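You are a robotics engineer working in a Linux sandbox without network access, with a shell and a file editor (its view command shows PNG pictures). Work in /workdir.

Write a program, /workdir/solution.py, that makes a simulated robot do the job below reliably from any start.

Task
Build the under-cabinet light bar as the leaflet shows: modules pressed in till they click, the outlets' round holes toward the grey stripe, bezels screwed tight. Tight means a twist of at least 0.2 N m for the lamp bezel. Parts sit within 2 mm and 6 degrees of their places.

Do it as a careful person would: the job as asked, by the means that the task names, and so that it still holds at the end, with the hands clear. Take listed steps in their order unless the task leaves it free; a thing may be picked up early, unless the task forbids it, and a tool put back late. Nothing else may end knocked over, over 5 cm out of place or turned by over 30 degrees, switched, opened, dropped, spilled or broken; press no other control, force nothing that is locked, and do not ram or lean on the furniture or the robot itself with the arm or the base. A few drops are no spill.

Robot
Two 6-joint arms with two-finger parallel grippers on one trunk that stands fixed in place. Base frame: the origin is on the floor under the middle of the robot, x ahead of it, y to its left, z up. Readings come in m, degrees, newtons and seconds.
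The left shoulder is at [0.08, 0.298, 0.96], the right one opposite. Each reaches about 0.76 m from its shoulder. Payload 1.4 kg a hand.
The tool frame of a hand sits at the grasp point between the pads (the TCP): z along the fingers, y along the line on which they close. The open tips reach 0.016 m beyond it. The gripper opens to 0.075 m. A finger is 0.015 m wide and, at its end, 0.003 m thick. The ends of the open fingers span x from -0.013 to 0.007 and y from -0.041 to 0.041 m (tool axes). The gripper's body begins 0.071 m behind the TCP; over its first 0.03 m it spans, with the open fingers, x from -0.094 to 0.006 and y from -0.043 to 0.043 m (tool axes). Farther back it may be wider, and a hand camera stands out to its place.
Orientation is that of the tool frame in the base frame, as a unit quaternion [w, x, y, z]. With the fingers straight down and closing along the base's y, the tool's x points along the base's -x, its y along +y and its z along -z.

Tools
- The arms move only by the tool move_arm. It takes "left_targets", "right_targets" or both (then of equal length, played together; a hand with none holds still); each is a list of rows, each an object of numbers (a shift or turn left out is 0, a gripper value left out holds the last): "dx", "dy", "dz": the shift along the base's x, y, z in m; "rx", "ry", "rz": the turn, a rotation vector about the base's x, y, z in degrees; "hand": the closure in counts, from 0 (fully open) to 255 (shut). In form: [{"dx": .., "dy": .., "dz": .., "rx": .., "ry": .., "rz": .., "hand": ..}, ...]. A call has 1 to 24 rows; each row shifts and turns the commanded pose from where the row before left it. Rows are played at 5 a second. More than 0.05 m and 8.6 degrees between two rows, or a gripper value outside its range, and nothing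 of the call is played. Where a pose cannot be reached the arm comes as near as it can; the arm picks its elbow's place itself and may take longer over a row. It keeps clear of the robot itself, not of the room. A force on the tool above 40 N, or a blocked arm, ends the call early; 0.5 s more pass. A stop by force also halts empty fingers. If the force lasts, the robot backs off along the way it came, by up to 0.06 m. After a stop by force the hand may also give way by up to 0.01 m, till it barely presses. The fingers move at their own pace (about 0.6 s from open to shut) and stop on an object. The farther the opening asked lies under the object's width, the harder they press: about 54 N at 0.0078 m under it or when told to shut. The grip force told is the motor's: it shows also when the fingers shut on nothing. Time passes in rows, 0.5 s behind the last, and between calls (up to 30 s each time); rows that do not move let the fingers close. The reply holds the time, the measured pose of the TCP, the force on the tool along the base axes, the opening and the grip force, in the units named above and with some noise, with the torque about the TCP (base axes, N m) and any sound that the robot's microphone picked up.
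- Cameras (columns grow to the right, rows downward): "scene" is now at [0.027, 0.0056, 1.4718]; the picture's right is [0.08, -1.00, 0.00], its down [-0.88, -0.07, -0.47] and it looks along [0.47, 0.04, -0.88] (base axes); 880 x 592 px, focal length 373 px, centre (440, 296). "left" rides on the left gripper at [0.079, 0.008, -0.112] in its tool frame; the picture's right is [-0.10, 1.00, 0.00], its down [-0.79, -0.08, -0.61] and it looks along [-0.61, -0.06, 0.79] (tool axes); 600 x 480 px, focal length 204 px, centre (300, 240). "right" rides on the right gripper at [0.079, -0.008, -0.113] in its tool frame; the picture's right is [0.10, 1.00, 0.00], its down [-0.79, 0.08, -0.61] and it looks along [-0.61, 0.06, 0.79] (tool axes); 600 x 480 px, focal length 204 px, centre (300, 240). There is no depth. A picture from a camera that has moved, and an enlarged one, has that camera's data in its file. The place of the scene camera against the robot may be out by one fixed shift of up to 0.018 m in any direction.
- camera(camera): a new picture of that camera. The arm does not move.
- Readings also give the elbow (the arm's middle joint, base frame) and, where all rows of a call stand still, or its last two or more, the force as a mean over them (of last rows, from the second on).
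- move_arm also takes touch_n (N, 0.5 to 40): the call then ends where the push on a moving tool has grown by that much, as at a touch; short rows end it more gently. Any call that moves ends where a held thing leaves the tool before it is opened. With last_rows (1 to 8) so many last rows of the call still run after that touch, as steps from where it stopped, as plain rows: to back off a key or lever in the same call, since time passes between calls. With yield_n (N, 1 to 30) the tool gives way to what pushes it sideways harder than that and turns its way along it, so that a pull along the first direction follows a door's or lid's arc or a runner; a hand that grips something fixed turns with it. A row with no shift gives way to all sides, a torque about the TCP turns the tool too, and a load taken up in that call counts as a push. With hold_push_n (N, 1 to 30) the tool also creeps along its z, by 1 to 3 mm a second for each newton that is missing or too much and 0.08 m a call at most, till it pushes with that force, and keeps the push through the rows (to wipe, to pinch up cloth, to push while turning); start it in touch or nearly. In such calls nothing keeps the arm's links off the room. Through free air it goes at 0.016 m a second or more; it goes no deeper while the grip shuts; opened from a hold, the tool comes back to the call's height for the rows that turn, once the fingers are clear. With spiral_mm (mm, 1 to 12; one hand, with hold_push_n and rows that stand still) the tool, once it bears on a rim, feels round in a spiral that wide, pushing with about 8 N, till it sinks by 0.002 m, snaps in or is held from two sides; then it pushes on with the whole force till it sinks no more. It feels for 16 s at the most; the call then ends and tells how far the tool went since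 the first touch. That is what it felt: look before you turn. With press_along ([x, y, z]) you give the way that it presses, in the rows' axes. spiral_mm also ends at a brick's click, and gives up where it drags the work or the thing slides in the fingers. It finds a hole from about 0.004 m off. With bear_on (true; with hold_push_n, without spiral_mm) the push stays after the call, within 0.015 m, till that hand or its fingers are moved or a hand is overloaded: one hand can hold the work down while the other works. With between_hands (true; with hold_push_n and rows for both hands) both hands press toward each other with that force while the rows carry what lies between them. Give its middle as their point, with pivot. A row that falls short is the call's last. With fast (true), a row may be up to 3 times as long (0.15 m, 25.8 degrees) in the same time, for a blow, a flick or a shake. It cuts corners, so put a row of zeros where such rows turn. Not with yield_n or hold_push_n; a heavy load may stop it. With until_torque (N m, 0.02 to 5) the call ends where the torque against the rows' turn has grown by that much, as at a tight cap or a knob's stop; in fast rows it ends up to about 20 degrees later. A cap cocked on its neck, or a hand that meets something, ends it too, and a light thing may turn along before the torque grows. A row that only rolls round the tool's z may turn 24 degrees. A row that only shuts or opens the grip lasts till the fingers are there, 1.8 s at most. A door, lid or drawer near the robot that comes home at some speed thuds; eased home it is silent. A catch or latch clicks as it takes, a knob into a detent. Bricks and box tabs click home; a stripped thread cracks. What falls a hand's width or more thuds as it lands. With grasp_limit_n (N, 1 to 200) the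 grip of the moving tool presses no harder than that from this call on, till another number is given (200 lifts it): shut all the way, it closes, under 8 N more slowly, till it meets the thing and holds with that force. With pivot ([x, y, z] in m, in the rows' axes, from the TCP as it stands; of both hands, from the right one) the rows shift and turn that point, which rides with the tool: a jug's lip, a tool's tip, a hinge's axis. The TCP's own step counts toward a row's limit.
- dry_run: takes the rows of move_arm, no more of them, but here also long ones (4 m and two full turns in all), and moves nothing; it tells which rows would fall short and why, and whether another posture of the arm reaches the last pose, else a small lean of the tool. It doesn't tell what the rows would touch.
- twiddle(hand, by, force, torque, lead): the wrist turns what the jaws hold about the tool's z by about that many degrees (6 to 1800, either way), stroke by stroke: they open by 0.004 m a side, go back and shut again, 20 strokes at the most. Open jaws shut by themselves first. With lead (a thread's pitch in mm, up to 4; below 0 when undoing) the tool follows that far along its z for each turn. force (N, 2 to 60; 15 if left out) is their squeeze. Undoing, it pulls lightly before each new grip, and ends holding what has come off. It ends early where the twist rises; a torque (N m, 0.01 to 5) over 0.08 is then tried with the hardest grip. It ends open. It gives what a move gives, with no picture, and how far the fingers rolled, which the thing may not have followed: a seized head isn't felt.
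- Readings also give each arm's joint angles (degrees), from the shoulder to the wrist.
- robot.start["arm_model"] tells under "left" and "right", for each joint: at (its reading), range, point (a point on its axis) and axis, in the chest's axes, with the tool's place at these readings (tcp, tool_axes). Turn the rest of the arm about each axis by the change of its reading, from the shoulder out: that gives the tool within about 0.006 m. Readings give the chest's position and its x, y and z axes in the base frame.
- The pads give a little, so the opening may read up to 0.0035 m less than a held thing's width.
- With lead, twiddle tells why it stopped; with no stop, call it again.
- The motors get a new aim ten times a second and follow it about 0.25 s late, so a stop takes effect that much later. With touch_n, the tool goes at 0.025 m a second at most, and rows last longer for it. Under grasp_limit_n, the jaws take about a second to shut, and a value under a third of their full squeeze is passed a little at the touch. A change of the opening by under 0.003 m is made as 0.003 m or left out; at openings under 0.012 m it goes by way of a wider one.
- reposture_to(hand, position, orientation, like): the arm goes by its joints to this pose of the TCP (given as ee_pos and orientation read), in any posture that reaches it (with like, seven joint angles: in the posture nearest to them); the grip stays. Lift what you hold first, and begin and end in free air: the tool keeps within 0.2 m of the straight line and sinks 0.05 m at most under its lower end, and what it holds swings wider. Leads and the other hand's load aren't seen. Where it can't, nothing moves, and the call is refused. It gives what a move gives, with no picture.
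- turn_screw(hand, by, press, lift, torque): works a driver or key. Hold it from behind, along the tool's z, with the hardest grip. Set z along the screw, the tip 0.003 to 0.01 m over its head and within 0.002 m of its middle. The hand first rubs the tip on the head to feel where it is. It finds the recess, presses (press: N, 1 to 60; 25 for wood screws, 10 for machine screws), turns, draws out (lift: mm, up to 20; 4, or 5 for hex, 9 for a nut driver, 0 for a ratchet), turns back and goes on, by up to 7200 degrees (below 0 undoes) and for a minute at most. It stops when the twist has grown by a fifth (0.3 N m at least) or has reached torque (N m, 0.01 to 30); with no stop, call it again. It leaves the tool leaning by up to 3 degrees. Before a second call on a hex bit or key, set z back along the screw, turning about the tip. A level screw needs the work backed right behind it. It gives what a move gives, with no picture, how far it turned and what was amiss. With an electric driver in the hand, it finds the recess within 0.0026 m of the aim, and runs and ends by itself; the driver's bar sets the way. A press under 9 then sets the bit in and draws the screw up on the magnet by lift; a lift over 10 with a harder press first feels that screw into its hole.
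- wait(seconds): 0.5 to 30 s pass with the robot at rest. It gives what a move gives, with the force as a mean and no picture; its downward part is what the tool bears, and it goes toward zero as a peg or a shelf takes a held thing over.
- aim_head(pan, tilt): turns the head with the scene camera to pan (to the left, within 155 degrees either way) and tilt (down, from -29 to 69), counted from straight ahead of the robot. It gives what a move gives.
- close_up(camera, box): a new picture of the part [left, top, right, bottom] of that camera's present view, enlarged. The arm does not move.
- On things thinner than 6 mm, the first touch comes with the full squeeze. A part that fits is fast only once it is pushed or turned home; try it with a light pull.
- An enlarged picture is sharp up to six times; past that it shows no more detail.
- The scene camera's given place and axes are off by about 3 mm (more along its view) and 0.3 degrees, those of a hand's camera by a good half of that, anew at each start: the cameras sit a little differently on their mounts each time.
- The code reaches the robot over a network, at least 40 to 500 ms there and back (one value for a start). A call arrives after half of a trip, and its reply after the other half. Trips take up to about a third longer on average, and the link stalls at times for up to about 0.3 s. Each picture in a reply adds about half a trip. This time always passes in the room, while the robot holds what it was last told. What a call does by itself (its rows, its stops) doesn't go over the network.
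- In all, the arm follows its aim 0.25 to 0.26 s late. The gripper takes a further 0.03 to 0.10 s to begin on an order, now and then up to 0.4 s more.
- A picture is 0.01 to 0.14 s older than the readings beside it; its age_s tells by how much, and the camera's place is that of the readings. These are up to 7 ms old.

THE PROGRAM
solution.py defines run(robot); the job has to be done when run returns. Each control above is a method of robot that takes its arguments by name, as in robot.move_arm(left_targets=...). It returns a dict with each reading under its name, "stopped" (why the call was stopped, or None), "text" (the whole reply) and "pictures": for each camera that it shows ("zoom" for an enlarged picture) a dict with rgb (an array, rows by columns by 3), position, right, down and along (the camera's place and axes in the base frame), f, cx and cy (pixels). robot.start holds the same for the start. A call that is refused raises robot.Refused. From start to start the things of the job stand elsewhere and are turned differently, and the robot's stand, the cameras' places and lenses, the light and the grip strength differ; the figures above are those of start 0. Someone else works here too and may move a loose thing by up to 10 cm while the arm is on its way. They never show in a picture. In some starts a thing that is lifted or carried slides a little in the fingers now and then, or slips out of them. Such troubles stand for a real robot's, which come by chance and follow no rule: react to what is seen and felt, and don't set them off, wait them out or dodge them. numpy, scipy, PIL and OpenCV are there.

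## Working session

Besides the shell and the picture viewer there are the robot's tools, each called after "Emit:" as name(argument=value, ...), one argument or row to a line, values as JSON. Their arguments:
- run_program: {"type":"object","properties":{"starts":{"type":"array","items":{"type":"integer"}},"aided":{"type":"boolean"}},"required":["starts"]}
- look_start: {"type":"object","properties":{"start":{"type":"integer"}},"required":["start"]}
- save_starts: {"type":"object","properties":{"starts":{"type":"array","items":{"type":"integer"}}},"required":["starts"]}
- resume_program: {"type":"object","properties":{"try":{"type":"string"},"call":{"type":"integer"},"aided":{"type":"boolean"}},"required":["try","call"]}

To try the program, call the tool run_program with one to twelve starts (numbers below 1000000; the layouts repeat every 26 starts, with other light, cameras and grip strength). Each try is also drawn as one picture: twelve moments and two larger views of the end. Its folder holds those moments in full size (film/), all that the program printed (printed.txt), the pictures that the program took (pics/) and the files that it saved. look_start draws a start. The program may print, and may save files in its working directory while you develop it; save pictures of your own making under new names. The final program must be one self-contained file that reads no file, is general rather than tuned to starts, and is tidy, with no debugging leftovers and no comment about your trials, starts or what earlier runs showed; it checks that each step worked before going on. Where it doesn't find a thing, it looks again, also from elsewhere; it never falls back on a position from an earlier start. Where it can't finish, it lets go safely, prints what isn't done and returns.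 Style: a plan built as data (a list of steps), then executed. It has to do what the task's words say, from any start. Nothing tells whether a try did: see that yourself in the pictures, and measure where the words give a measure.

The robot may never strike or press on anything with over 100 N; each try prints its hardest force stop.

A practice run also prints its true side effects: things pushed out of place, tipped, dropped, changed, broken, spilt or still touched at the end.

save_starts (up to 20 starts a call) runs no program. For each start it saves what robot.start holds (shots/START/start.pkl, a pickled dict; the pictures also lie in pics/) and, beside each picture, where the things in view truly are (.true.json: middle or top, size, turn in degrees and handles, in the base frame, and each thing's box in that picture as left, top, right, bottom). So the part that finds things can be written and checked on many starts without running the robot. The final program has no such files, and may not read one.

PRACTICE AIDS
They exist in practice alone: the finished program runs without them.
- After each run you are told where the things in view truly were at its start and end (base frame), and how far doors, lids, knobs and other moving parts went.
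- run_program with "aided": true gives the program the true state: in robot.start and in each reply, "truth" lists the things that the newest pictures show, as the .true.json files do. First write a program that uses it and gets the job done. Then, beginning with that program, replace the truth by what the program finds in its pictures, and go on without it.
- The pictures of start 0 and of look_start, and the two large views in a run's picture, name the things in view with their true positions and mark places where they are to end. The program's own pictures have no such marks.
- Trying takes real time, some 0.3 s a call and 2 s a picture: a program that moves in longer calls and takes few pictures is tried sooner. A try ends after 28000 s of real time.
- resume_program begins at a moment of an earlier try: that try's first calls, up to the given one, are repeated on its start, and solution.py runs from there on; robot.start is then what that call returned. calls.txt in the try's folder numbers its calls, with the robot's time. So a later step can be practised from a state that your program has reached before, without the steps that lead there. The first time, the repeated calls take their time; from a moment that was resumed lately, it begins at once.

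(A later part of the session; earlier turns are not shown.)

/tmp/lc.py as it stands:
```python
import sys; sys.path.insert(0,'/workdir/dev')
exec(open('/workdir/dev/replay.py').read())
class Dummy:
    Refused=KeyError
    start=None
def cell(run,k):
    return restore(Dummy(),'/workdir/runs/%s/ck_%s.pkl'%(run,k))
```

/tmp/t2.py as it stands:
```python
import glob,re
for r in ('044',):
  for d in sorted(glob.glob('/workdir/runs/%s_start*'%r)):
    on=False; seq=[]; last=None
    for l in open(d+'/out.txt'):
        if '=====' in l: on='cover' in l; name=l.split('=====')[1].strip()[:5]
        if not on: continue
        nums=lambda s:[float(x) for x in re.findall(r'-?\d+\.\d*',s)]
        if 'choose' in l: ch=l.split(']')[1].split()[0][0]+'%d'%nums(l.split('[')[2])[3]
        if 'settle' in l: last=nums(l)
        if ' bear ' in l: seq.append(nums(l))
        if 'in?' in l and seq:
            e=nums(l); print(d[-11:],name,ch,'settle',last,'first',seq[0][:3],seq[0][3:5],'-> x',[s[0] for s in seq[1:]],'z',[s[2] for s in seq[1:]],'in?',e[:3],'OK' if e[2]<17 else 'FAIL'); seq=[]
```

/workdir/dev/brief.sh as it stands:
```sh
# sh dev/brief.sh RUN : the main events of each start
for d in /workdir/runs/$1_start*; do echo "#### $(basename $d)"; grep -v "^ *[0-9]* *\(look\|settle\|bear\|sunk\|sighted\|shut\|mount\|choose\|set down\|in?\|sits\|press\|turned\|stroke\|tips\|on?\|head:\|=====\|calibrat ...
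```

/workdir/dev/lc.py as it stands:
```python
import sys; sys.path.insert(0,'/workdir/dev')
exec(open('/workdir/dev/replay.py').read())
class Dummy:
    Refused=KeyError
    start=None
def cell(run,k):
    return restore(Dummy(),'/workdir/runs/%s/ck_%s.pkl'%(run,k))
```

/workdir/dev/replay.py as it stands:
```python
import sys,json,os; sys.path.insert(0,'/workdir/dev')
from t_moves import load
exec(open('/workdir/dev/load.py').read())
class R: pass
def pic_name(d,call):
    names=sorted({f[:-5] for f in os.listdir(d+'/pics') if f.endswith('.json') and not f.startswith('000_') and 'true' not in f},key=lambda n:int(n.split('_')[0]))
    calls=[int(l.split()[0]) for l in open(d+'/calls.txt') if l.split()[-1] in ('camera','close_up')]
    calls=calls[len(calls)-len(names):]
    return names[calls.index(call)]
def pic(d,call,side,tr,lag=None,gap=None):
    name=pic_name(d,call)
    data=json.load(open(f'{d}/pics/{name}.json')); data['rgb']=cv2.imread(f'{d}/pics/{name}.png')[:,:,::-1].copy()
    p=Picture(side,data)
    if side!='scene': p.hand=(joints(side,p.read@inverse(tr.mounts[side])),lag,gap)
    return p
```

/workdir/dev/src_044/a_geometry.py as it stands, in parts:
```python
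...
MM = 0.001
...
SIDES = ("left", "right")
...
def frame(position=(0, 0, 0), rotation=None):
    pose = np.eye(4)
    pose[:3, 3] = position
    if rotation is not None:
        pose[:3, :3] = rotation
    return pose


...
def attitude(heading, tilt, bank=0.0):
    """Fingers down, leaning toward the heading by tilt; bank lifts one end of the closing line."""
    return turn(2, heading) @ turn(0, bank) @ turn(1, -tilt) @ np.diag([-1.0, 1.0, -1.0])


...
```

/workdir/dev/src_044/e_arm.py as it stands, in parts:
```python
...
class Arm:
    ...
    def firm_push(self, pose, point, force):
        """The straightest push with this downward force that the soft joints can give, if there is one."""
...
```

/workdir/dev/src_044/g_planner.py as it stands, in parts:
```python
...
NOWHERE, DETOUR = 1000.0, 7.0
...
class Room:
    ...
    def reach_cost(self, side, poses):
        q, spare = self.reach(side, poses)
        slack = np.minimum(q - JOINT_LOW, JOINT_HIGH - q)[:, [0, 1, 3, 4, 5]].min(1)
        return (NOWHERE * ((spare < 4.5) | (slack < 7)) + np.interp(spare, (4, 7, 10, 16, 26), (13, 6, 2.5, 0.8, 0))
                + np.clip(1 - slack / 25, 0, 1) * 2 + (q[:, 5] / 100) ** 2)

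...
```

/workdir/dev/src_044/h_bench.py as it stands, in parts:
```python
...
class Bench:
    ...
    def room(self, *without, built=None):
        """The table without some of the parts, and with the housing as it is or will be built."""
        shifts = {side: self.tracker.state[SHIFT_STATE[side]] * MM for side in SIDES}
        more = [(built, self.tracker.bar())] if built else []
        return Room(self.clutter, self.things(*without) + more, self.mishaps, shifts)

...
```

```bash
cd /workdir; sh dev/brief.sh 044 200 | grep -v "stray?\|examine\|  far 0\|line up\|pinched" | cut -c1-200; sed -i "s/('036','037','038','042','043')/('044',)/" /tmp/t2.py; python /tmp/t2.py | cut -c1-220
```

```text
#### 044_start17
  30 survey 19 cover(487,54) cover(395,-358) outlet(582,-350) outlet(692,-264) usb(498,-351) switch(430,-267) lamp(432,166) lamp(344,118) lamp(769,246) reflector(432,13) reflector(511,244) reflector(6
  30 far lamp [770.  246.8] 1013.0005282896851 [168, 68]
  45   sweep [775.  293.5 754.1  42.7 -17.4 -41.9] [-41.9 -43.   -0. ]
  50   swept from [-1.1  0.1 -0. ]
  55   swept to [-0.8 -1.3 -0.7  0.1  0.3 -0. ] [8.4, -0.4, -4.1]
  78 survey 19 cover(395,-358) cover(295,-148)? outlet(581,-350) outlet(691,-264) usb(498,-351) switch(430,-268) lamp(729,206) lamp(432,165) lamp(344,116) reflector(432,12) reflector(511,244) reflecto
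  78 far bezel [ 773.3 -335. ] 1013.000063362108 [218, 152]
  89   sweep [ 770.6 -393.2  770.8   14.3  -59.  -142.5] [-27.4  53.4   0. ]
  94   swept from [-3.5 -1.  -0. ]
  98   swept to [-1.4  9.7 -0.1  0.9  0.6 -1.6] [7.8, -0.7, -2.9]
 121 survey 19 cover(295,-147) cover(312,25) outlet(692,-263) outlet(583,-349) usb(500,-352) switch(431,-267) lamp(344,117) lamp(729,207) lamp(432,166) reflector(432,12) reflector(511,244) reflector(6
 121 far reflector [673.4 -25.6] 1005.500661203142 [0, 38]
left end cover: the cover isn't where it was
 139 survey 19 cover(295,-147) cover(360,48)! outlet(691,-263) outlet(582,-349) usb(500,-352) switch(431,-267) lamp(344,117) lamp(729,207) lamp(432,166) reflector(432,13) reflector(511,244) reflector(
 139 far reflector [673.4 -25.6] 1005.5006524470549 [0, 38]
 158   sweep [714.1 -48.5 749.5  37.1 -31.7 -76.4] [-29.6  -4.7   0. ]
 163   swept from [ 2.8 -2.1  0. ]
 166   swept to [ 0.3 -1.8 -1.7  0.1 -0.1  0.1] [8.5, 3.1, -3.8]
 188 survey 19 cover(295,-147) cover(306,25) outlet(691,-263) outlet(582,-349) usb(499,-352) switch(430,-267) lamp(344,117) lamp(729,207) lamp(432,165) reflector(432,12) reflector(511,244) reflector(6
 188 far reflector [646.8 -31.7] 1003.6948818134518 [0, 0]
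 188 far bezel [712.4  53.2] 1007.6365376933351 [40, 144]
 218   sweep [ 744.6    4.7  770.8   28.1  -45.4 -109.6] [-53.7  26.8   0. ]
 223   swept from [-1.7 -2.1 -0. ]
 228   swept to [-2.   9.8  1.6  1.1  0.4 -1.7] [8.4, 2.2, -3.4]
 250 survey 19 cover(295,-147)? cover(310,26) outlet(582,-349) outlet(691,-263) usb(500,-352) switch(431,-267) lamp(344,117) lamp(729,207) lamp(432,166) reflector(432,12) reflector(511,244) reflector(
 250 far reflector [646.8 -31.7] 1003.7940750255186 [0, 0]
 282 far reflector [646.8 -31.7] 1003.7159007307021 [0, 0]
 533 gather reflector [646.8 -31.7] 4.2161588467990825 1010.0000346523111
left lamp: the reflector isn't in the fingers as it should be
 568 survey 13 lamp(344,118) lamp(433,166) lamp(730,208) reflector(387,-247) reflector(432,13) reflector(512,245) lens(329,-64) lens(459,-72) lens(425,-162) bezel(755,-291) bezel(673,73) bezel(712,137
 568 gather bezel [673.6  74. ] 2.2566138981195207 8.629916086077184
 594 gather bezel [712.8 137.6] 0.42761745627062375 3.500174692509429
1383 FINISHED
0:37@30 t1:230@126 1:505@282 2:573@324 3:671@391 4:771@454 5:832@496 6:881@533 t2:902@548 7:1080@658 8:1146@701 9:1252@767 10:1299@802 11:1351@840 12:1394@874 13:1468@924 14:1541@973 15:1604@1020 16:1
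#### 044_start18
  30 survey 18 cover(731,-297)? cover(453,271) outlet(632,-130) outlet(313,-205) usb(598,-320) switch(502,-327) lamp(596,267) lamp(231,207) lamp(361,259) reflector(412,-47) reflector(364,131) reflecto
 285 gather bezel [632.2  -4.4] 0.40725376921819306 3.15615136368509
left reflector: the reflector isn't where it was
 484 survey 9 reflector(412,-47) reflector(382,26) reflector(415,123)! lens(415,-116) lens(378,-206) lens(361,-286) bezel(323,-89) bezel(304,49) bezel(633,95)
1111 FINISHED
0:39@30 1:95@62 2:158@106 3:259@173 4:315@210 5:363@246 6:416@285 7:509@347 8:570@390 9:684@464 t1:700@472 10:775@525 11:828@563 12:872@598 13:959@655 14:1033@705 15:1102@754 16:1315@861 17:1522@968 1
#### 044_start19
  30 survey 18 cover(387,130) cover(527,-196) outlet(651,-183) outlet(637,-104) usb(643,-260) switch(542,-272) lamp(327,249) lamp(683,352) lamp(464,353) reflector(400,-62) reflector(391,-282) reflecto
  30 far lens [668.8 -17.7] 1005.5002372499505 [94, 80]
  41   sweep [694.3  20.7 749.5 -30.8 -41.9 101.2] [-57.2 -18.   -0. ]
  46   swept from [-2.5  1.2  0. ]
  49   swept to [ 2.  -1.1 -1.1 -0.6 -0.2  0.5] [7.3, -4.7, -2.5]
  71 survey 18 cover(410,155) cover(527,-195) outlet(650,-182) outlet(638,-103) usb(643,-259) switch(543,-271) lamp(328,248) lamp(684,352) lamp(464,352) reflector(399,-61) reflector(391,-280) reflecto
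 397 gather lens [609.9 -32.8] 0.44307434143288604 5.08946663743018
1145 FINISHED
0:43@30 1:189@102 2:244@138 3:362@208 4:476@274 5:617@357 6:683@397 7:792@463 8:850@502 9:918@544 10:969@579 11:1020@613 12:1076@649 13:1163@701 14:1237@747 15:1315@795 16:1554@901 17:1775@1005 18:204
#### 044_start39
  30 survey 18 cover(724,-131) cover(670,358) outlet(674,-36) outlet(545,-212)? usb(789,-264) switch(342,-115) lamp(368,161) lamp(377,310) lamp(437,399) reflector(438,170) reflector(450,77) reflector(
  30 far bezel [697.   47.4] 13.992908355745918 [2, 32]
  42   sweep [675.6  -6.8 770.8 -44.9  -3.3   7.9] [-4.4 29.7  0. ]
  47   swept from [-3.5 -1.5  0. ]
  51   swept to [ 1.3 -8.1  1.5 -0.9 -0.3 -1.3] [8.2, -3.8, -2.0]
  73 survey 18 cover(724,-131) cover(295,-31) outlet(674,-36) outlet(546,-212)? usb(790,-264) switch(342,-115) lamp(367,161) lamp(376,310) lamp(436,399) reflector(438,171) reflector(450,78) reflector(
 108 far bezel [695.6  61.7] 12.197441382230814 [2, 56]
 143   sweep [ 728.8   13.9  770.8   28.4  -44.9 -108.5] [-45.2  21.4   0. ]
 148   swept from [-2.6 -1.   0. ]
 158   swept to [-1.5 10.5  1.3  1.   0.4 -1.5] [9.4, 4.7, -1.0]
 181 survey 17 cover(294,110)? outlet(674,-37) outlet(546,-213)? usb(790,-265) switch(342,-115) lamp(377,310) lamp(367,160) lamp(436,397) reflector(438,169) reflector(450,77) reflector(466,319) lens(3
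 376   ** stopped in row 6 (right hand): the held thing left the tool; the commanded pose is now the measured one
USB module: the right arm was stopped: stopped in row 6 (right hand): the held thing left the tool; the commanded pose is now the measured one
 377 LOST usb [ 788.2 -269.9  806.2    0.1   -2.5    3.4]
 387 survey 14 usb(767,-269)! switch(343,-116) lamp(368,160) lamp(377,310) lamp(436,397) reflector(438,169) reflector(450,77) reflector(466,319) lens(372,-228) lens(428,-28) lens(402,89)! bezel(665,77
 520 gather bezel [665.8  77.6] 0.6235749368442776 4.89618192930344
1168   ** stopped in row 6 (left hand): the held thing left the tool; the commanded pose is now the measured one
right bezel: the left arm was stopped: stopped in row 6 (left hand): the held thing left the tool; the commanded pose is now the measured one
1169 LOST bezel [697.5 140.1 757.9   0.1   0.6  -0.1]
1181 survey 1 bezel(698,139)!
1419 FINISHED
0:35@30 1:163@108 2:345@223 3:437@289 4:559@359 t1:595@376 5:753@482 6:810@520 7:902@583 8:953@625 9:1013@668 10:1060@705 11:1101@740 12:1151@777 13:1227@833 14:1290@881 15:1358@930 16:1555@1039 17:17
044_start17 left  l24 settle [-0.6, 0.0, -1.7] first [-11.8, -1.6, 21.2] [-0.5, -6.6] -> x [0.5, 0.9, 0.9] z [19.8, 19.9, 15.8] in? [-0.4, 1.2, 12.0] OK
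044_start17 right r18 settle [0.5, -0.7, 0.3] first [-12.4, 2.1, 21.3] [0.5, -6.7] -> x [-3.2, 0.2, -1.5] z [21.5, 12.8, 11.9] in? [0.2, -0.0, 12.1] OK
044_start18 left  l12 settle [-0.6, 1.2, -1.0] first [-10.4, -1.2, 22.4] [-0.1, -6.6] -> x [0.0, -0.5] z [19.6, 14.3] in? [0.5, 0.7, 13.6] OK
044_start18 right r45 settle [-0.4, -2.2, -1.1] first [-12.3, 1.9, 22.9] [0.5, -6.4] -> x [-6.3, -5.9, -5.0, -4.2, -2.1, -1.8] z [22.9, 23.0, 23.1, 23.4, 23.5, 16.7] in? [1.8, 1.2, 10.6] OK
044_start19 left  l9 settle [0.1, 1.9, 0.7] first [-12.5, -1.6, 21.5] [-0.3, -6.5] -> x [-1.4, 1.3, 0.2] z [21.4, 16.3, 12.0] in? [-0.3, 0.5, 12.4] OK
044_start19 right r15 settle [0.3, -0.1, 1.0] first [-9.1, 0.5, 26.4] [0.3, -7.2] -> x [-0.3, -1.5] z [16.3, 16.0] in? [-0.1, 0.4, 11.1] OK
044_start39 left  l18 settle [1.8, -0.0, 1.3] first [-10.5, -1.6, 22.5] [-0.1, -6.9] -> x [-2.2, -1.7, -1.6, 2.5, 0.3] z [22.3, 22.4, 22.6, 17.3, 12.3] in? [-0.2, 0.6, 11.9] OK
044_start39 right r24 settle [0.6, 0.2, 0.6] first [-12.7, 1.5, 21.0] [0.1, -6.6] -> x [-4.9, -1.6, -1.2, 1.1, 1.5, 0.4] z [21.0, 21.3, 21.6, 19.4, 19.5, 10.8] in? [-1.6, 0.4, 10.9] OK
```

```bash
cd /workdir; python dev/stats.py 044 2>&1 | tail -40; cat runs/044_start17/printed.txt | head
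```

```text
## 044_start17
lcov:TT lcov:TTTTis(-0.2 1.4 0.5 3) rcov:Tis fout:TTis sout:TTis Umod:Tis sswi:Tis llam:T llam:TTTis mlam:Tis rlam:TTis lref:Tis mref:Tis rref:Tis llen:Tis mlen:Tis rlen:Tis lbez:Ti!1071!1074s mbez:Ti!1091!1095s(-0.6 -1.4 0.9 0) rbez:TTi!1070!1074s
## 044_start18
lcov:Tis rcov:Tis fout:TTis sout:Tis Umod:Tis sswi:Tis llam:TTis mlam:Tis rlam:TTis lref: lref:Tis mref:Tis rref:Tis llen:Tis mlen:Tis rlen:Tis lbez:Ti!1083!1087s mbez:Ti!1072!1079s rbez:TTi!1072!1076s
## 044_start19
lcov:TTis(-0.1 0.7 0.9 3) rcov:Tis fout:TTis sout:TTis Umod:TTTis sswi:Tis llam:TTis mlam:Tis rlam:Tis lref:Tis mref:Tis(-0.8 1.6 0.8 0) rref:Tis llen:Tis mlen:Tis rlen:Tis lbez:Ti!1081!1087s(-0.8 -0.5 1.3 0) mbez:Ti!1073!1078s rbez:Ti!1080!1083s
## 044_start39
lcov:TTis rcov:TTTis fout:TTis(-0.4 0.1 1.2 2) sout:TTis(-1.2 -0.2 0.6 2) Umod:T Umod:TTiis(0.5 0.0 1.2 0)p sswi:Tis llam:TTis mlam:Tis rlam:Tis lref:Tis mref:Tis rref:Tis llen:Tis mlen:Tis rlen:Tis lbez:Ti!1067!1072s mbez:Ti!1078!1083s rbez:T rbez:Ti!1068!1072s
part 649 [0.69, 0.79, 0.84] 0.00 17:543 llam; 0.00 17:547 llam; 0.00 17:548 llam; 0.00 19:406 llam; 0.08 18:472 lref; 0.11 17:126 lcov; 0.48 17:1256 rbez; 0.53 39:160 rcov; 0.57 17:606 llam; 0.57 18:774 lbez;
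bar 368 [0.72, 0.82, 0.86] 0.00 17:1253 rbez; 0.00 17:288 rcov; 0.00 17:710 rlam; 0.00 18:400 rlam; 0.00 18:74 rcov; 0.00 19:281 Umod; 0.00 19:508 rlam; 0.00 39:328 sout; 0.00 39:368 Umod; 0.00 39:399 Umod;
```

```bash
cd /workdir; awk '$1>=533 && $1<=570' runs/044_start17/out.txt | cut -c1-200; echo; awk '$1>=397 && $1<=420' runs/044_start19/out.txt | cut -c1-200; echo; awk '$1>=359 && $1<=482' runs/044_start39/out.txt | cut -c1-200 | grep -v "stray?"; ls runs/044_start17/fits | grep "^05[3-5]"; ls runs/044_start19/fits | grep "^040"
```

```text
 533   look 0.91 [ 0.8 -0.1 -0.5 -0.1  0.3  0.5] bar 0.82 [576.5 -30.2  -0.3]
 533   sits [ 0.8 -0.1 -0.5 -0.1  0.3  0.5]
 533 CKPT 6 t=881
 533 ===== left lamp
 533 gather reflector [646.8 -31.7] 4.2161588467990825 1010.0000346523111
 539   look 0.62 [ 0.4 -0.2 -0.   0.   0.   0. ] bar 0.87 [576.3 -29.7  -0.2]
 539   sighted reflector [ 0.4 -0.2 -0.   0.   0.   0. ] facing 1.00
 539   settle [ 3.9  0.2 26.5]
 540   settle [-2.6 -3.3 -2.6]
 541   settle [ 1.7 -0.4  2.8]
 543   look 0.00 [ 0.4 -0.2 -0.   0.   0.   0. ]
 543   settle [ 1.9 -0.1  4.1]
 544   settle [0.7 0.1 1.3]
 545   shut 38.0
 547   look 0.00 [0. 0. 0. 0. 0. 0.]
 548   look 0.00 [0. 0. 0. 0. 0. 0.]
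 548 CKPT t2 t=902
 553   look 0.77 [-1.7  0.6  1.2 -0.1 -0.8 -0. ]
 557   set down [ 0.8 -0.6 -0.1 -0.   0.2  0.1]
 568 head: bar 0.87 0.87 [576.8 -29.   -0. ] [576.8 -29.   -0. ]
 568 survey 13 lamp(344,118) lamp(433,166) lamp(730,208) reflector(387,-247) reflector(432,13) reflector(512,245) lens(329,-64) lens(459,-72) lens(425,-162) bezel(755,-291) bezel(673,73) bezel(712,137
 568 ===== left lamp
 568 gather bezel [673.6  74. ] 2.2566138981195207 8.629916086077184

 397   look 0.91 [ 0.6 -0.  -0.2 -0.   0.2  0.7] bar 0.87 [526.5  69.8  -0.2]
 397   sits [ 0.6 -0.  -0.2 -0.   0.2  0.7]
 397 CKPT 6 t=683
 397 ===== left lamp
 397 gather lens [609.9 -32.8] 0.44307434143288604 5.08946663743018
 403   look 0.63 [-0.9  0.8  0.   0.   0.   0. ] bar 0.84 [526.3  70.3  -0.3]
 403   sighted lens [-0.9  0.8  0.   0.   0.   0. ] facing 1.00
 403   settle [ 3.1 -3.5 18.7]
 404   settle [ 1.1 -2.   1.1]
 406   look 0.00 [-0.9  0.8  0.   0.   0.   0. ]
 406   settle [-1.4 -2.  -4. ]
 408   settle [1.2 1.2 4.3]
 409   settle [1.8 1.4 3.8]
 410   settle [1.6 2.1 3.2]
 411   settle [0.2 1.6 0.2]
 412   shut 37.5
 414   look 0.80 [-1.1 -0.5  1.1  0.7 -1.6  0. ]
 418   look 0.85 [-1.3 -0.5  1.3  0.5 -1.4  0. ]

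 359   look 0.81 [-1.2 -0.2  0.6 -0.2  2.1  0.1] bar 0.87 [574.9  69.7  -0. ]
 359   sits [-1.2 -0.2  0.6 -0.2  2.1  0.1]
 359 CKPT 4 t=559
 359 ===== USB module
 359 choose usb [ 790.6 -265.8    7.5] right [28.6 75.   0.  61.5 -5.  11. ]
 368   look 0.86 [-1.7 -0.9 -0.   0.   0.  -1. ] bar 0.00 [574.9  69.8   0. ]
 368   sighted usb [-1.7 -0.9 -0.  -0.   0.  -1. ] facing 1.00
 368   settle [ 1.3 -1.7 14.4]
 369   settle [ 0.  -2.1  0.1]
 371   look 0.73 [-1.7 -0.3 -0.   0.   0.  -1. ]
 371   settle [-1.3 -1.8 -1.5]
 373   shut 34.5
 375   look 0.90 [ 0.6  1.2  0.3  4.8 -3.3 -2.9]
 375   mount cost 1006.9 of 13.0 held [ 2.7  1.  -7.9 -0.3  3.1 -5.6]
 376   ** stopped in row 6 (right hand): the held thing left the tool; the commanded pose is now the measured one
 376 CKPT t1 t=595
 377 LOST usb [ 788.2 -269.9  806.2    0.1   -2.5    3.4]
 387 head: bar 0.89 0.89 [575.9  69.8  -0.1] [575.9  69.8  -0.1]
 387 survey 14 usb(767,-269)! switch(343,-116) lamp(368,160) lamp(377,310) lamp(436,397) reflector(438,169) reflector(450,77) reflector(466,319) lens(372,-228) lens(428,-28) lens(402,89)! bezel(665,77
 387 ===== USB module
 387 choose usb [ 767.4 -269.9    2.6] right [ 16.2  75.  352.5  57.    5.    3.7]
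 393   examine usb [ 767.4 -269.9    2.6] 0.00 0.75 87.3
 393   examine usb [ 768.9 -269.9 -178. ] 0.70 0.75 87.4
 393   examine usb on its side [ 754.4 -266.5    5.5] 0.36 0.31 -5.3
 393   examine usb on end [ 744.9 -269.2 -176. ] 0.42 0.40 9.7
 393   examine usb upside down [ 753.4 -267.4  -84.5] 0.45 0.36 5.3
 395   look 0.76 [0.8 0.2 0.  0.  0.  0.1] bar 0.92 [576.   69.6  -0.1]
 395   sighted usb [0.8 0.2 0.  0.  0.  0.1] facing 1.00
 395 choose usb [ 768.7 -270.     2.2] right [ 16.7  75.  352.5  58.5   5.    3.7]
 399   look 0.76 [-2.3  1.  -0.   0.   0.   0.6] bar 0.00 [576.   69.5  -0.1]
 399   sighted usb [-2.3  1.  -0.   0.   0.   0.6] facing 1.00
 399   settle [ 3.2 -2.1 15.7]
 400   settle [ 2.1 -2.7  3.1]
 401   settle [ 1.  -2.2  1.1]
 403   look 0.63 [-2.4  1.2 -0.   0.   0.   0.7]
 403   settle [ 0.6 -2.8 -0.6]
 405   shut 34.1
 407   look 0.82 [ 2.7 -0.9  1.1  0.3 -1.  -3. ]
 407   mount cost 1007.0 of 12.7 held [ 0.8  0.4 -3.2 -2.4  0.  -1.8]
 411   look 0.77 [ 2.4 -0.9  1.1  0.6 -1.2 -3.1]
 415   set down [-0.2 -1.4 -0.2 -0.5  0.2 -0.4]
 416 choose usb [ 433.3 -157.2  -20.4] left [ 3.9 56.   0.  45.   0.   0. ]
 425   look 0.81 [ 2.1  0.7 -0.1  0.   0.   3.2] bar 0.80 [575.9  69.6  -0.1]
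 425   sighted usb [ 2.1  0.7 -0.1  0.   0.   3.2] facing 1.00
 425   settle [-0.1  3.4 16.2]
 426   settle [-0.1  3.3 -1.5]
 427   settle [1.7 1.5 1.1]
 429   look 0.75 [ 2.   0.7 -0.1  0.   0.   3.2]
 429   settle [1.  2.7 0.7]
 430   shut 34.1
 432   look 0.70 [-0.7  0.8  0.5 -0.   0.3  3. ]
 432   mount cost 3.8 of 14.1 held [-1.3 -0.6  0.8  2.1 -0.1  2.1]
 437   look 0.75 [-0.5  0.9  0.4 -0.2  0.2  3.2] bar 0.94 [575.6  69.6   0.1]
 440   bear [-4.9  3.1 20.   5.   5.1  0.1] [ 0.  0. -3.]
 441   bear [-1.7  0.4 19.7  4.8  4.9  0. ] [ 1.3 -0.9 -3. ]
 442   bear [-1.4  0.1 19.9  4.9  4.8  0.1] [ 1.9 -1.2 -3. ]
 443   bear [-0.7  0.2 20.5  4.8  4.8  0.1] [ 2.6 -1.6 -3. ]
 444   bear [-0.6 -1.9 19.6  4.8  4.6  0.1] [ 2.8 -2.4 -3. ]
 445   bear [ 1.6  1.2 19.8  4.9  4.4  0.4] [ 4.1 -1.5 -3. ]
 446   bear [ 1.1  0.3 19.1  0.6 -0.6  1.1] [ 1.1 -0.4 -3. ]
 447   sunk [ 0.7  0.2 18.3  0.3 -0.8  1. ] 0.0
 448   sunk [ 0.7  0.2 18.2  0.3 -0.8  1. ] 0.0
 451   look 0.71 [-1.4  1.1 -0.4  0.5  3.4  3.1] bar 0.88 [574.8  69.    0.1]
 451   in? [ 0.8  1.5 18.7  1.3  2.2  1. ]
 452   sunk [-0.5  2.   8.1 -0.5 -0.7  1.6] 2.5
 453   sunk [-0.6  1.2  0.6 -1.3 -0.7  2.2] 2.5
 456   look 0.68 [-2.1  0.8 -0.2  0.5  3.9  1.9] bar 0.81 [574.3  69.3   0. ]
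 456   in? [ 0.7  0.5  3.8 -1.1 -0.8  1.4]
 457   press 8 [ 0.  0. -8.] [-4.5, 2.9, 10.4] [-2.2  0.1 -0.8] 0
 458   press 12 [  0.5  -0.3 -12. ] [-1.4, 2.4, 13.0] [-3.7 -0.1 -5.2] 0
 459   press 16 [  3.5  -2.  -16. ] [-2.2, 0.6, 15.6] [-3.2 -0.6 -5.5] 0
 460   press 19 [  6.6  -3.8 -19. ] [-6.3, 3.8, 18.9] [-2.1 -0.4 -5.8] 0
 466   look 0.78 [0.5 0.  1.2 0.  0.3 0.5] bar 0.86 [574.1  69.4   0. ]
 466   sits [0.5 0.  1.2 0.  0.3 0.5]
 471   look 0.75 [0.3 0.1 1.3 0.  0.3 0.6] bar 0.94 [575.8  69.7   0. ]
 471   settle [-3.6 -3.3 12.4]
 472   settle [ 0.4 -1.3  2.6]
 475   tips on [ 0 33] [-0.4 -0.5  1.4]
 476   press 8 [ 0.  0. -8.] [-0.3, 0.0, 10.0] [-1.2 -0.6 -0.2] 0
 477   press 12 [  0.   0. -12.] [-2.5, 1.2, 14.5] [-2.7 -1.1 -2. ] 0
 478   press 16 [  1.4  -0.8 -16. ] [-1.0, -0.3, 18.4] [-2.2 -1.1 -3.3] 0
 479   press 19 [  3.3  -1.9 -19. ] [-2.5, -0.2, 20.5] [-2.1 -1.9 -3.7] 0
 480   ** heard: snap
 480   press 22 [  6.7  -3.8 -22. ] [-9.0, 5.1, 22.7] [-2.2 -2.1 -5.1] 1
 482 CKPT 5 t=753
 482 ===== switch
 482 choose switch [ 343.8 -116.8  160.1] right [  5.6  56.  180.   42.    0.    0. ]
0533_look.jpg
0539_look.jpg
0543_look.jpg
0547_look.jpg
0548_look.jpg
0553_look.jpg
0403_look.jpg
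0406_look.jpg
```

```bash
cd /workdir; cat > /tmp/t4.py <<'EOF'
import glob,re
for r in ('032','034','036','037','038','042','043','044'):
  for d in sorted(glob.glob('/workdir/runs/%s_start*'%r)):
    out=[]; name=''; snap=False; tips=False
    for l in open(d+'/out.txt'):
        if '=====' in l: name=l.split('=====')[1].strip(); name=name[0]+name.split()[-1][:3]; tips=False; prev=0
        if 'tips on' in l: tips=True
        if 'heard: snap' in l or 'heard: click' in l: snap=True; continue
        m=re.match(r'\s*\d+\s+press (\d+) \[.*?\] \[(.*?)\]',l)
        if snap: out.append('%s:%s%s'%(name,m.group(1)+'(%.0f)'%float(m.group(2).split(',')[2]) if m else '-', 'T' if tips else '')); snap=False
    print(d[14:].ljust(12),*out)
EOF
python /tmp/t4.py; cat > /tmp/t5.py <<'EOF'
exec(open('/workdir/dev/lc.py').read())
c=cell('044_start39',4)
tip=np.array([5,0,15.5])*MM
for bx,by in ((0.575,0.07),(0.575,0.12),(0.575,-0.03),(0.575,-0.08)):
  for y in (0.11,0.062,0,-0.062,-0.11):
    res=[]
    for side in SIDES:
      arm=c.arms[side]
      best=[]
      for tilt in (12,24,33,45):
        pose=frame(np.array((bx,by+y,0.784))-attitude(0,tilt)@tip,attitude(0,tilt))
        ok=c.room().reach_cost(side,pose[None])[0]<NOWHERE
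        best.append(max([f for f in range(8,46) if arm.firm_push(pose,tip,f) is not None],default=0) if ok else 0)
      res.append(best)
    print(bx,round(by+y,3),res)
EOF
python /tmp/t5.py
```

```text
032_start1   fout:22(21) sout:22(22) Umod:16(17) sswi:16(17) llam:19(19) mlam:19(18) rlam:19(20)
032_start4   fout:19(21) sout:19(20) Umod:22(21) sswi:19(18) llam:12(15) mlam:22(23) rlam:19(19)
032_start5   fout:22(23) sout:16(18) Umod:16(18) sswi:19(21) llam:22(22) mlam:22(22) rlam:19(20)
032_start9   fout:19(20) sout:22(23) Umod:19(19) sswi:16(18) llam:19(19) mlam:22(24) rlam:8(13)
034_start10  fout:16(18) sout:19(21) Umod:16(17) sswi:22(22) llam:12(16) mlam:22(23) rlam:16(18)
034_start11 
034_start6   fout:16(19)T sout:19(17) Umod:19(19) sswi:19(20) llam:22(22) mlam:16(18) rlam:19(18)
034_start8   fout:16(17) sout:22(21) Umod:19(19) sswi:19(20) llam:16(18) mlam:16(17) rlam:16(17)
036_start36  fout:22(25) sout:19(22) Umod:16(19) sswi:16(17)
036_start37  fout:19(20) sout:25(24) Umod:19(19) sswi:19(18) llam:12(14) mlam:19(20) rlam:19(20)
036_start38  fout:19(20) sout:22(19) Umod:22(19) sswi:-
036_start52  fout:16(19) sout:22(24) Umod:16(17) sswi:22(24) llam:19(20) mlam:22(23) rlam:12(14)
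037_start26  fout:22(22) sout:19(20) Umod:16(17) sswi:25(24) llam:16(17) mlam:16(17) rlam:16(18)
037_start28  fout:16(18) sout:19(21) Umod:19(19) sswi:19(18) llam:16(17) mlam:16(17) rlam:16(18)
037_start29  fout:16(17) sout:16(17) Umod:19(18) sswi:19(21) llam:19(20) mlam:19(20) rlam:12(13)T
037_start33  fout:22(24) sout:22(24)T Umod:19(22) sswi:12(16) llam:12(16) mlam:19(23) rlam:16(18)
038_start59  fout:19(20) sout:25(26) Umod:16(18) sswi:22(23) llam:22(24) mlam:16(18) rlam:16(17)
038_start62  fout:19(22) sout:22(24) Umod:22(22) sswi:19(20) llam:16(18) mlam:16(18)T rlam:16(17)
038_start63  fout:22(22) sout:22(23) Umod:19(19) sswi:19(20) llam:19(20) mlam:16(19) rlam:19(20)
038_start64  fout:22(21) sout:16(18) Umod:16(19) sswi:22(22) llam:16(18) mlam:16(17) rlam:16(17)
042_start62  fout:- sout:22(26) Umod:22(22) sswi:16(18) llam:12(15) mlam:19(22) rlam:16(18)
042_start63  fout:19(20) sout:19(21) Umod:22(21) sswi:19(20) llam:19(20) mlam:19(20) rlam:22(23)
042_start83  fout:19(20) sout:22(22) Umod:22(22) sswi:16(17) llam:19(21) mlam:16(17) rlam:22(22)
042_start90  fout:22(22) sout:19(18) Umod:22(22) sswi:22(22) llam:19(19) mlam:19(19) rlam:19(19)
043_start13 
043_start14  fout:22(21) sout:16(17) Umod:22(22) sswi:16(17) llam:16(18) mlam:12(15) rlam:16(17)
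043_start15  fout:16(17) sout:22(23) Umod:16(18) sswi:19(21) llam:19(22) mlam:16(16) rlam:16(18)
043_start16  fout:16(18) sout:22(24) Umod:19(20) sswi:22(23) llam:19(21) mlam:19(21) rlam:12(14)
044_start17  fout:22(24) sout:19(22) Umod:25(24) sswi:19(21) llam:19(20) mlam:19(20) rlam:16(17)
044_start18  fout:19(19) sout:- Umod:16(15) sswi:22(21) llam:22(22) mlam:19(19) rlam:16(16)
044_start19  fout:22(21) sout:22(22) Umod:19(19) sswi:22(22) llam:16(16) mlam:22(23) rlam:19(21)
044_start39  fout:16(17) sout:16(17) Umod:22(23)T sswi:19(22) llam:16(17) mlam:22(23) rlam:19(21)
0.575 0.18 [[38, 39, 32, 23], [0, 0, 0, 0]]
0.575 0.132 [[0, 36, 31, 23], [0, 0, 0, 0]]
0.575 0.07 [[0, 33, 29, 22], [0, 0, 0, 21]]
0.575 0.008 [[0, 0, 26, 21], [0, 0, 28, 23]]
0.575 -0.04 [[0, 0, 0, 20], [0, 0, 30, 24]]
0.575 0.23 [[40, 40, 33, 23], [0, 0, 0, 0]]
0.575 0.182 [[38, 39, 32, 23], [0, 0, 0, 0]]
0.575 0.12 [[0, 36, 30, 23], [0, 0, 0, 0]]
0.575 0.058 [[0, 32, 28, 22], [0, 0, 0, 21]]
0.575 0.01 [[0, 0, 26, 21], [0, 0, 27, 23]]
0.575 0.08 [[0, 33, 29, 23], [0, 0, 0, 20]]
0.575 0.032 [[0, 30, 27, 22], [0, 0, 0, 22]]
0.575 -0.03 [[0, 0, 24, 20], [0, 0, 30, 24]]
0.575 -0.092 [[0, 0, 0, 18], [0, 36, 33, 26]]
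0.575 -0.14 [[0, 0, 0, 0], [0, 39, 35, 26]]
0.575 0.03 [[0, 0, 27, 22], [0, 0, 0, 22]]
0.575 -0.018 [[0, 0, 25, 21], [0, 0, 29, 24]]
0.575 -0.08 [[0, 0, 0, 19], [0, 35, 32, 25]]
0.575 -0.142 [[0, 0, 0, 0], [0, 39, 35, 26]]
0.575 -0.19 [[0, 0, 0, 0], [0, 42, 37, 27]]
```

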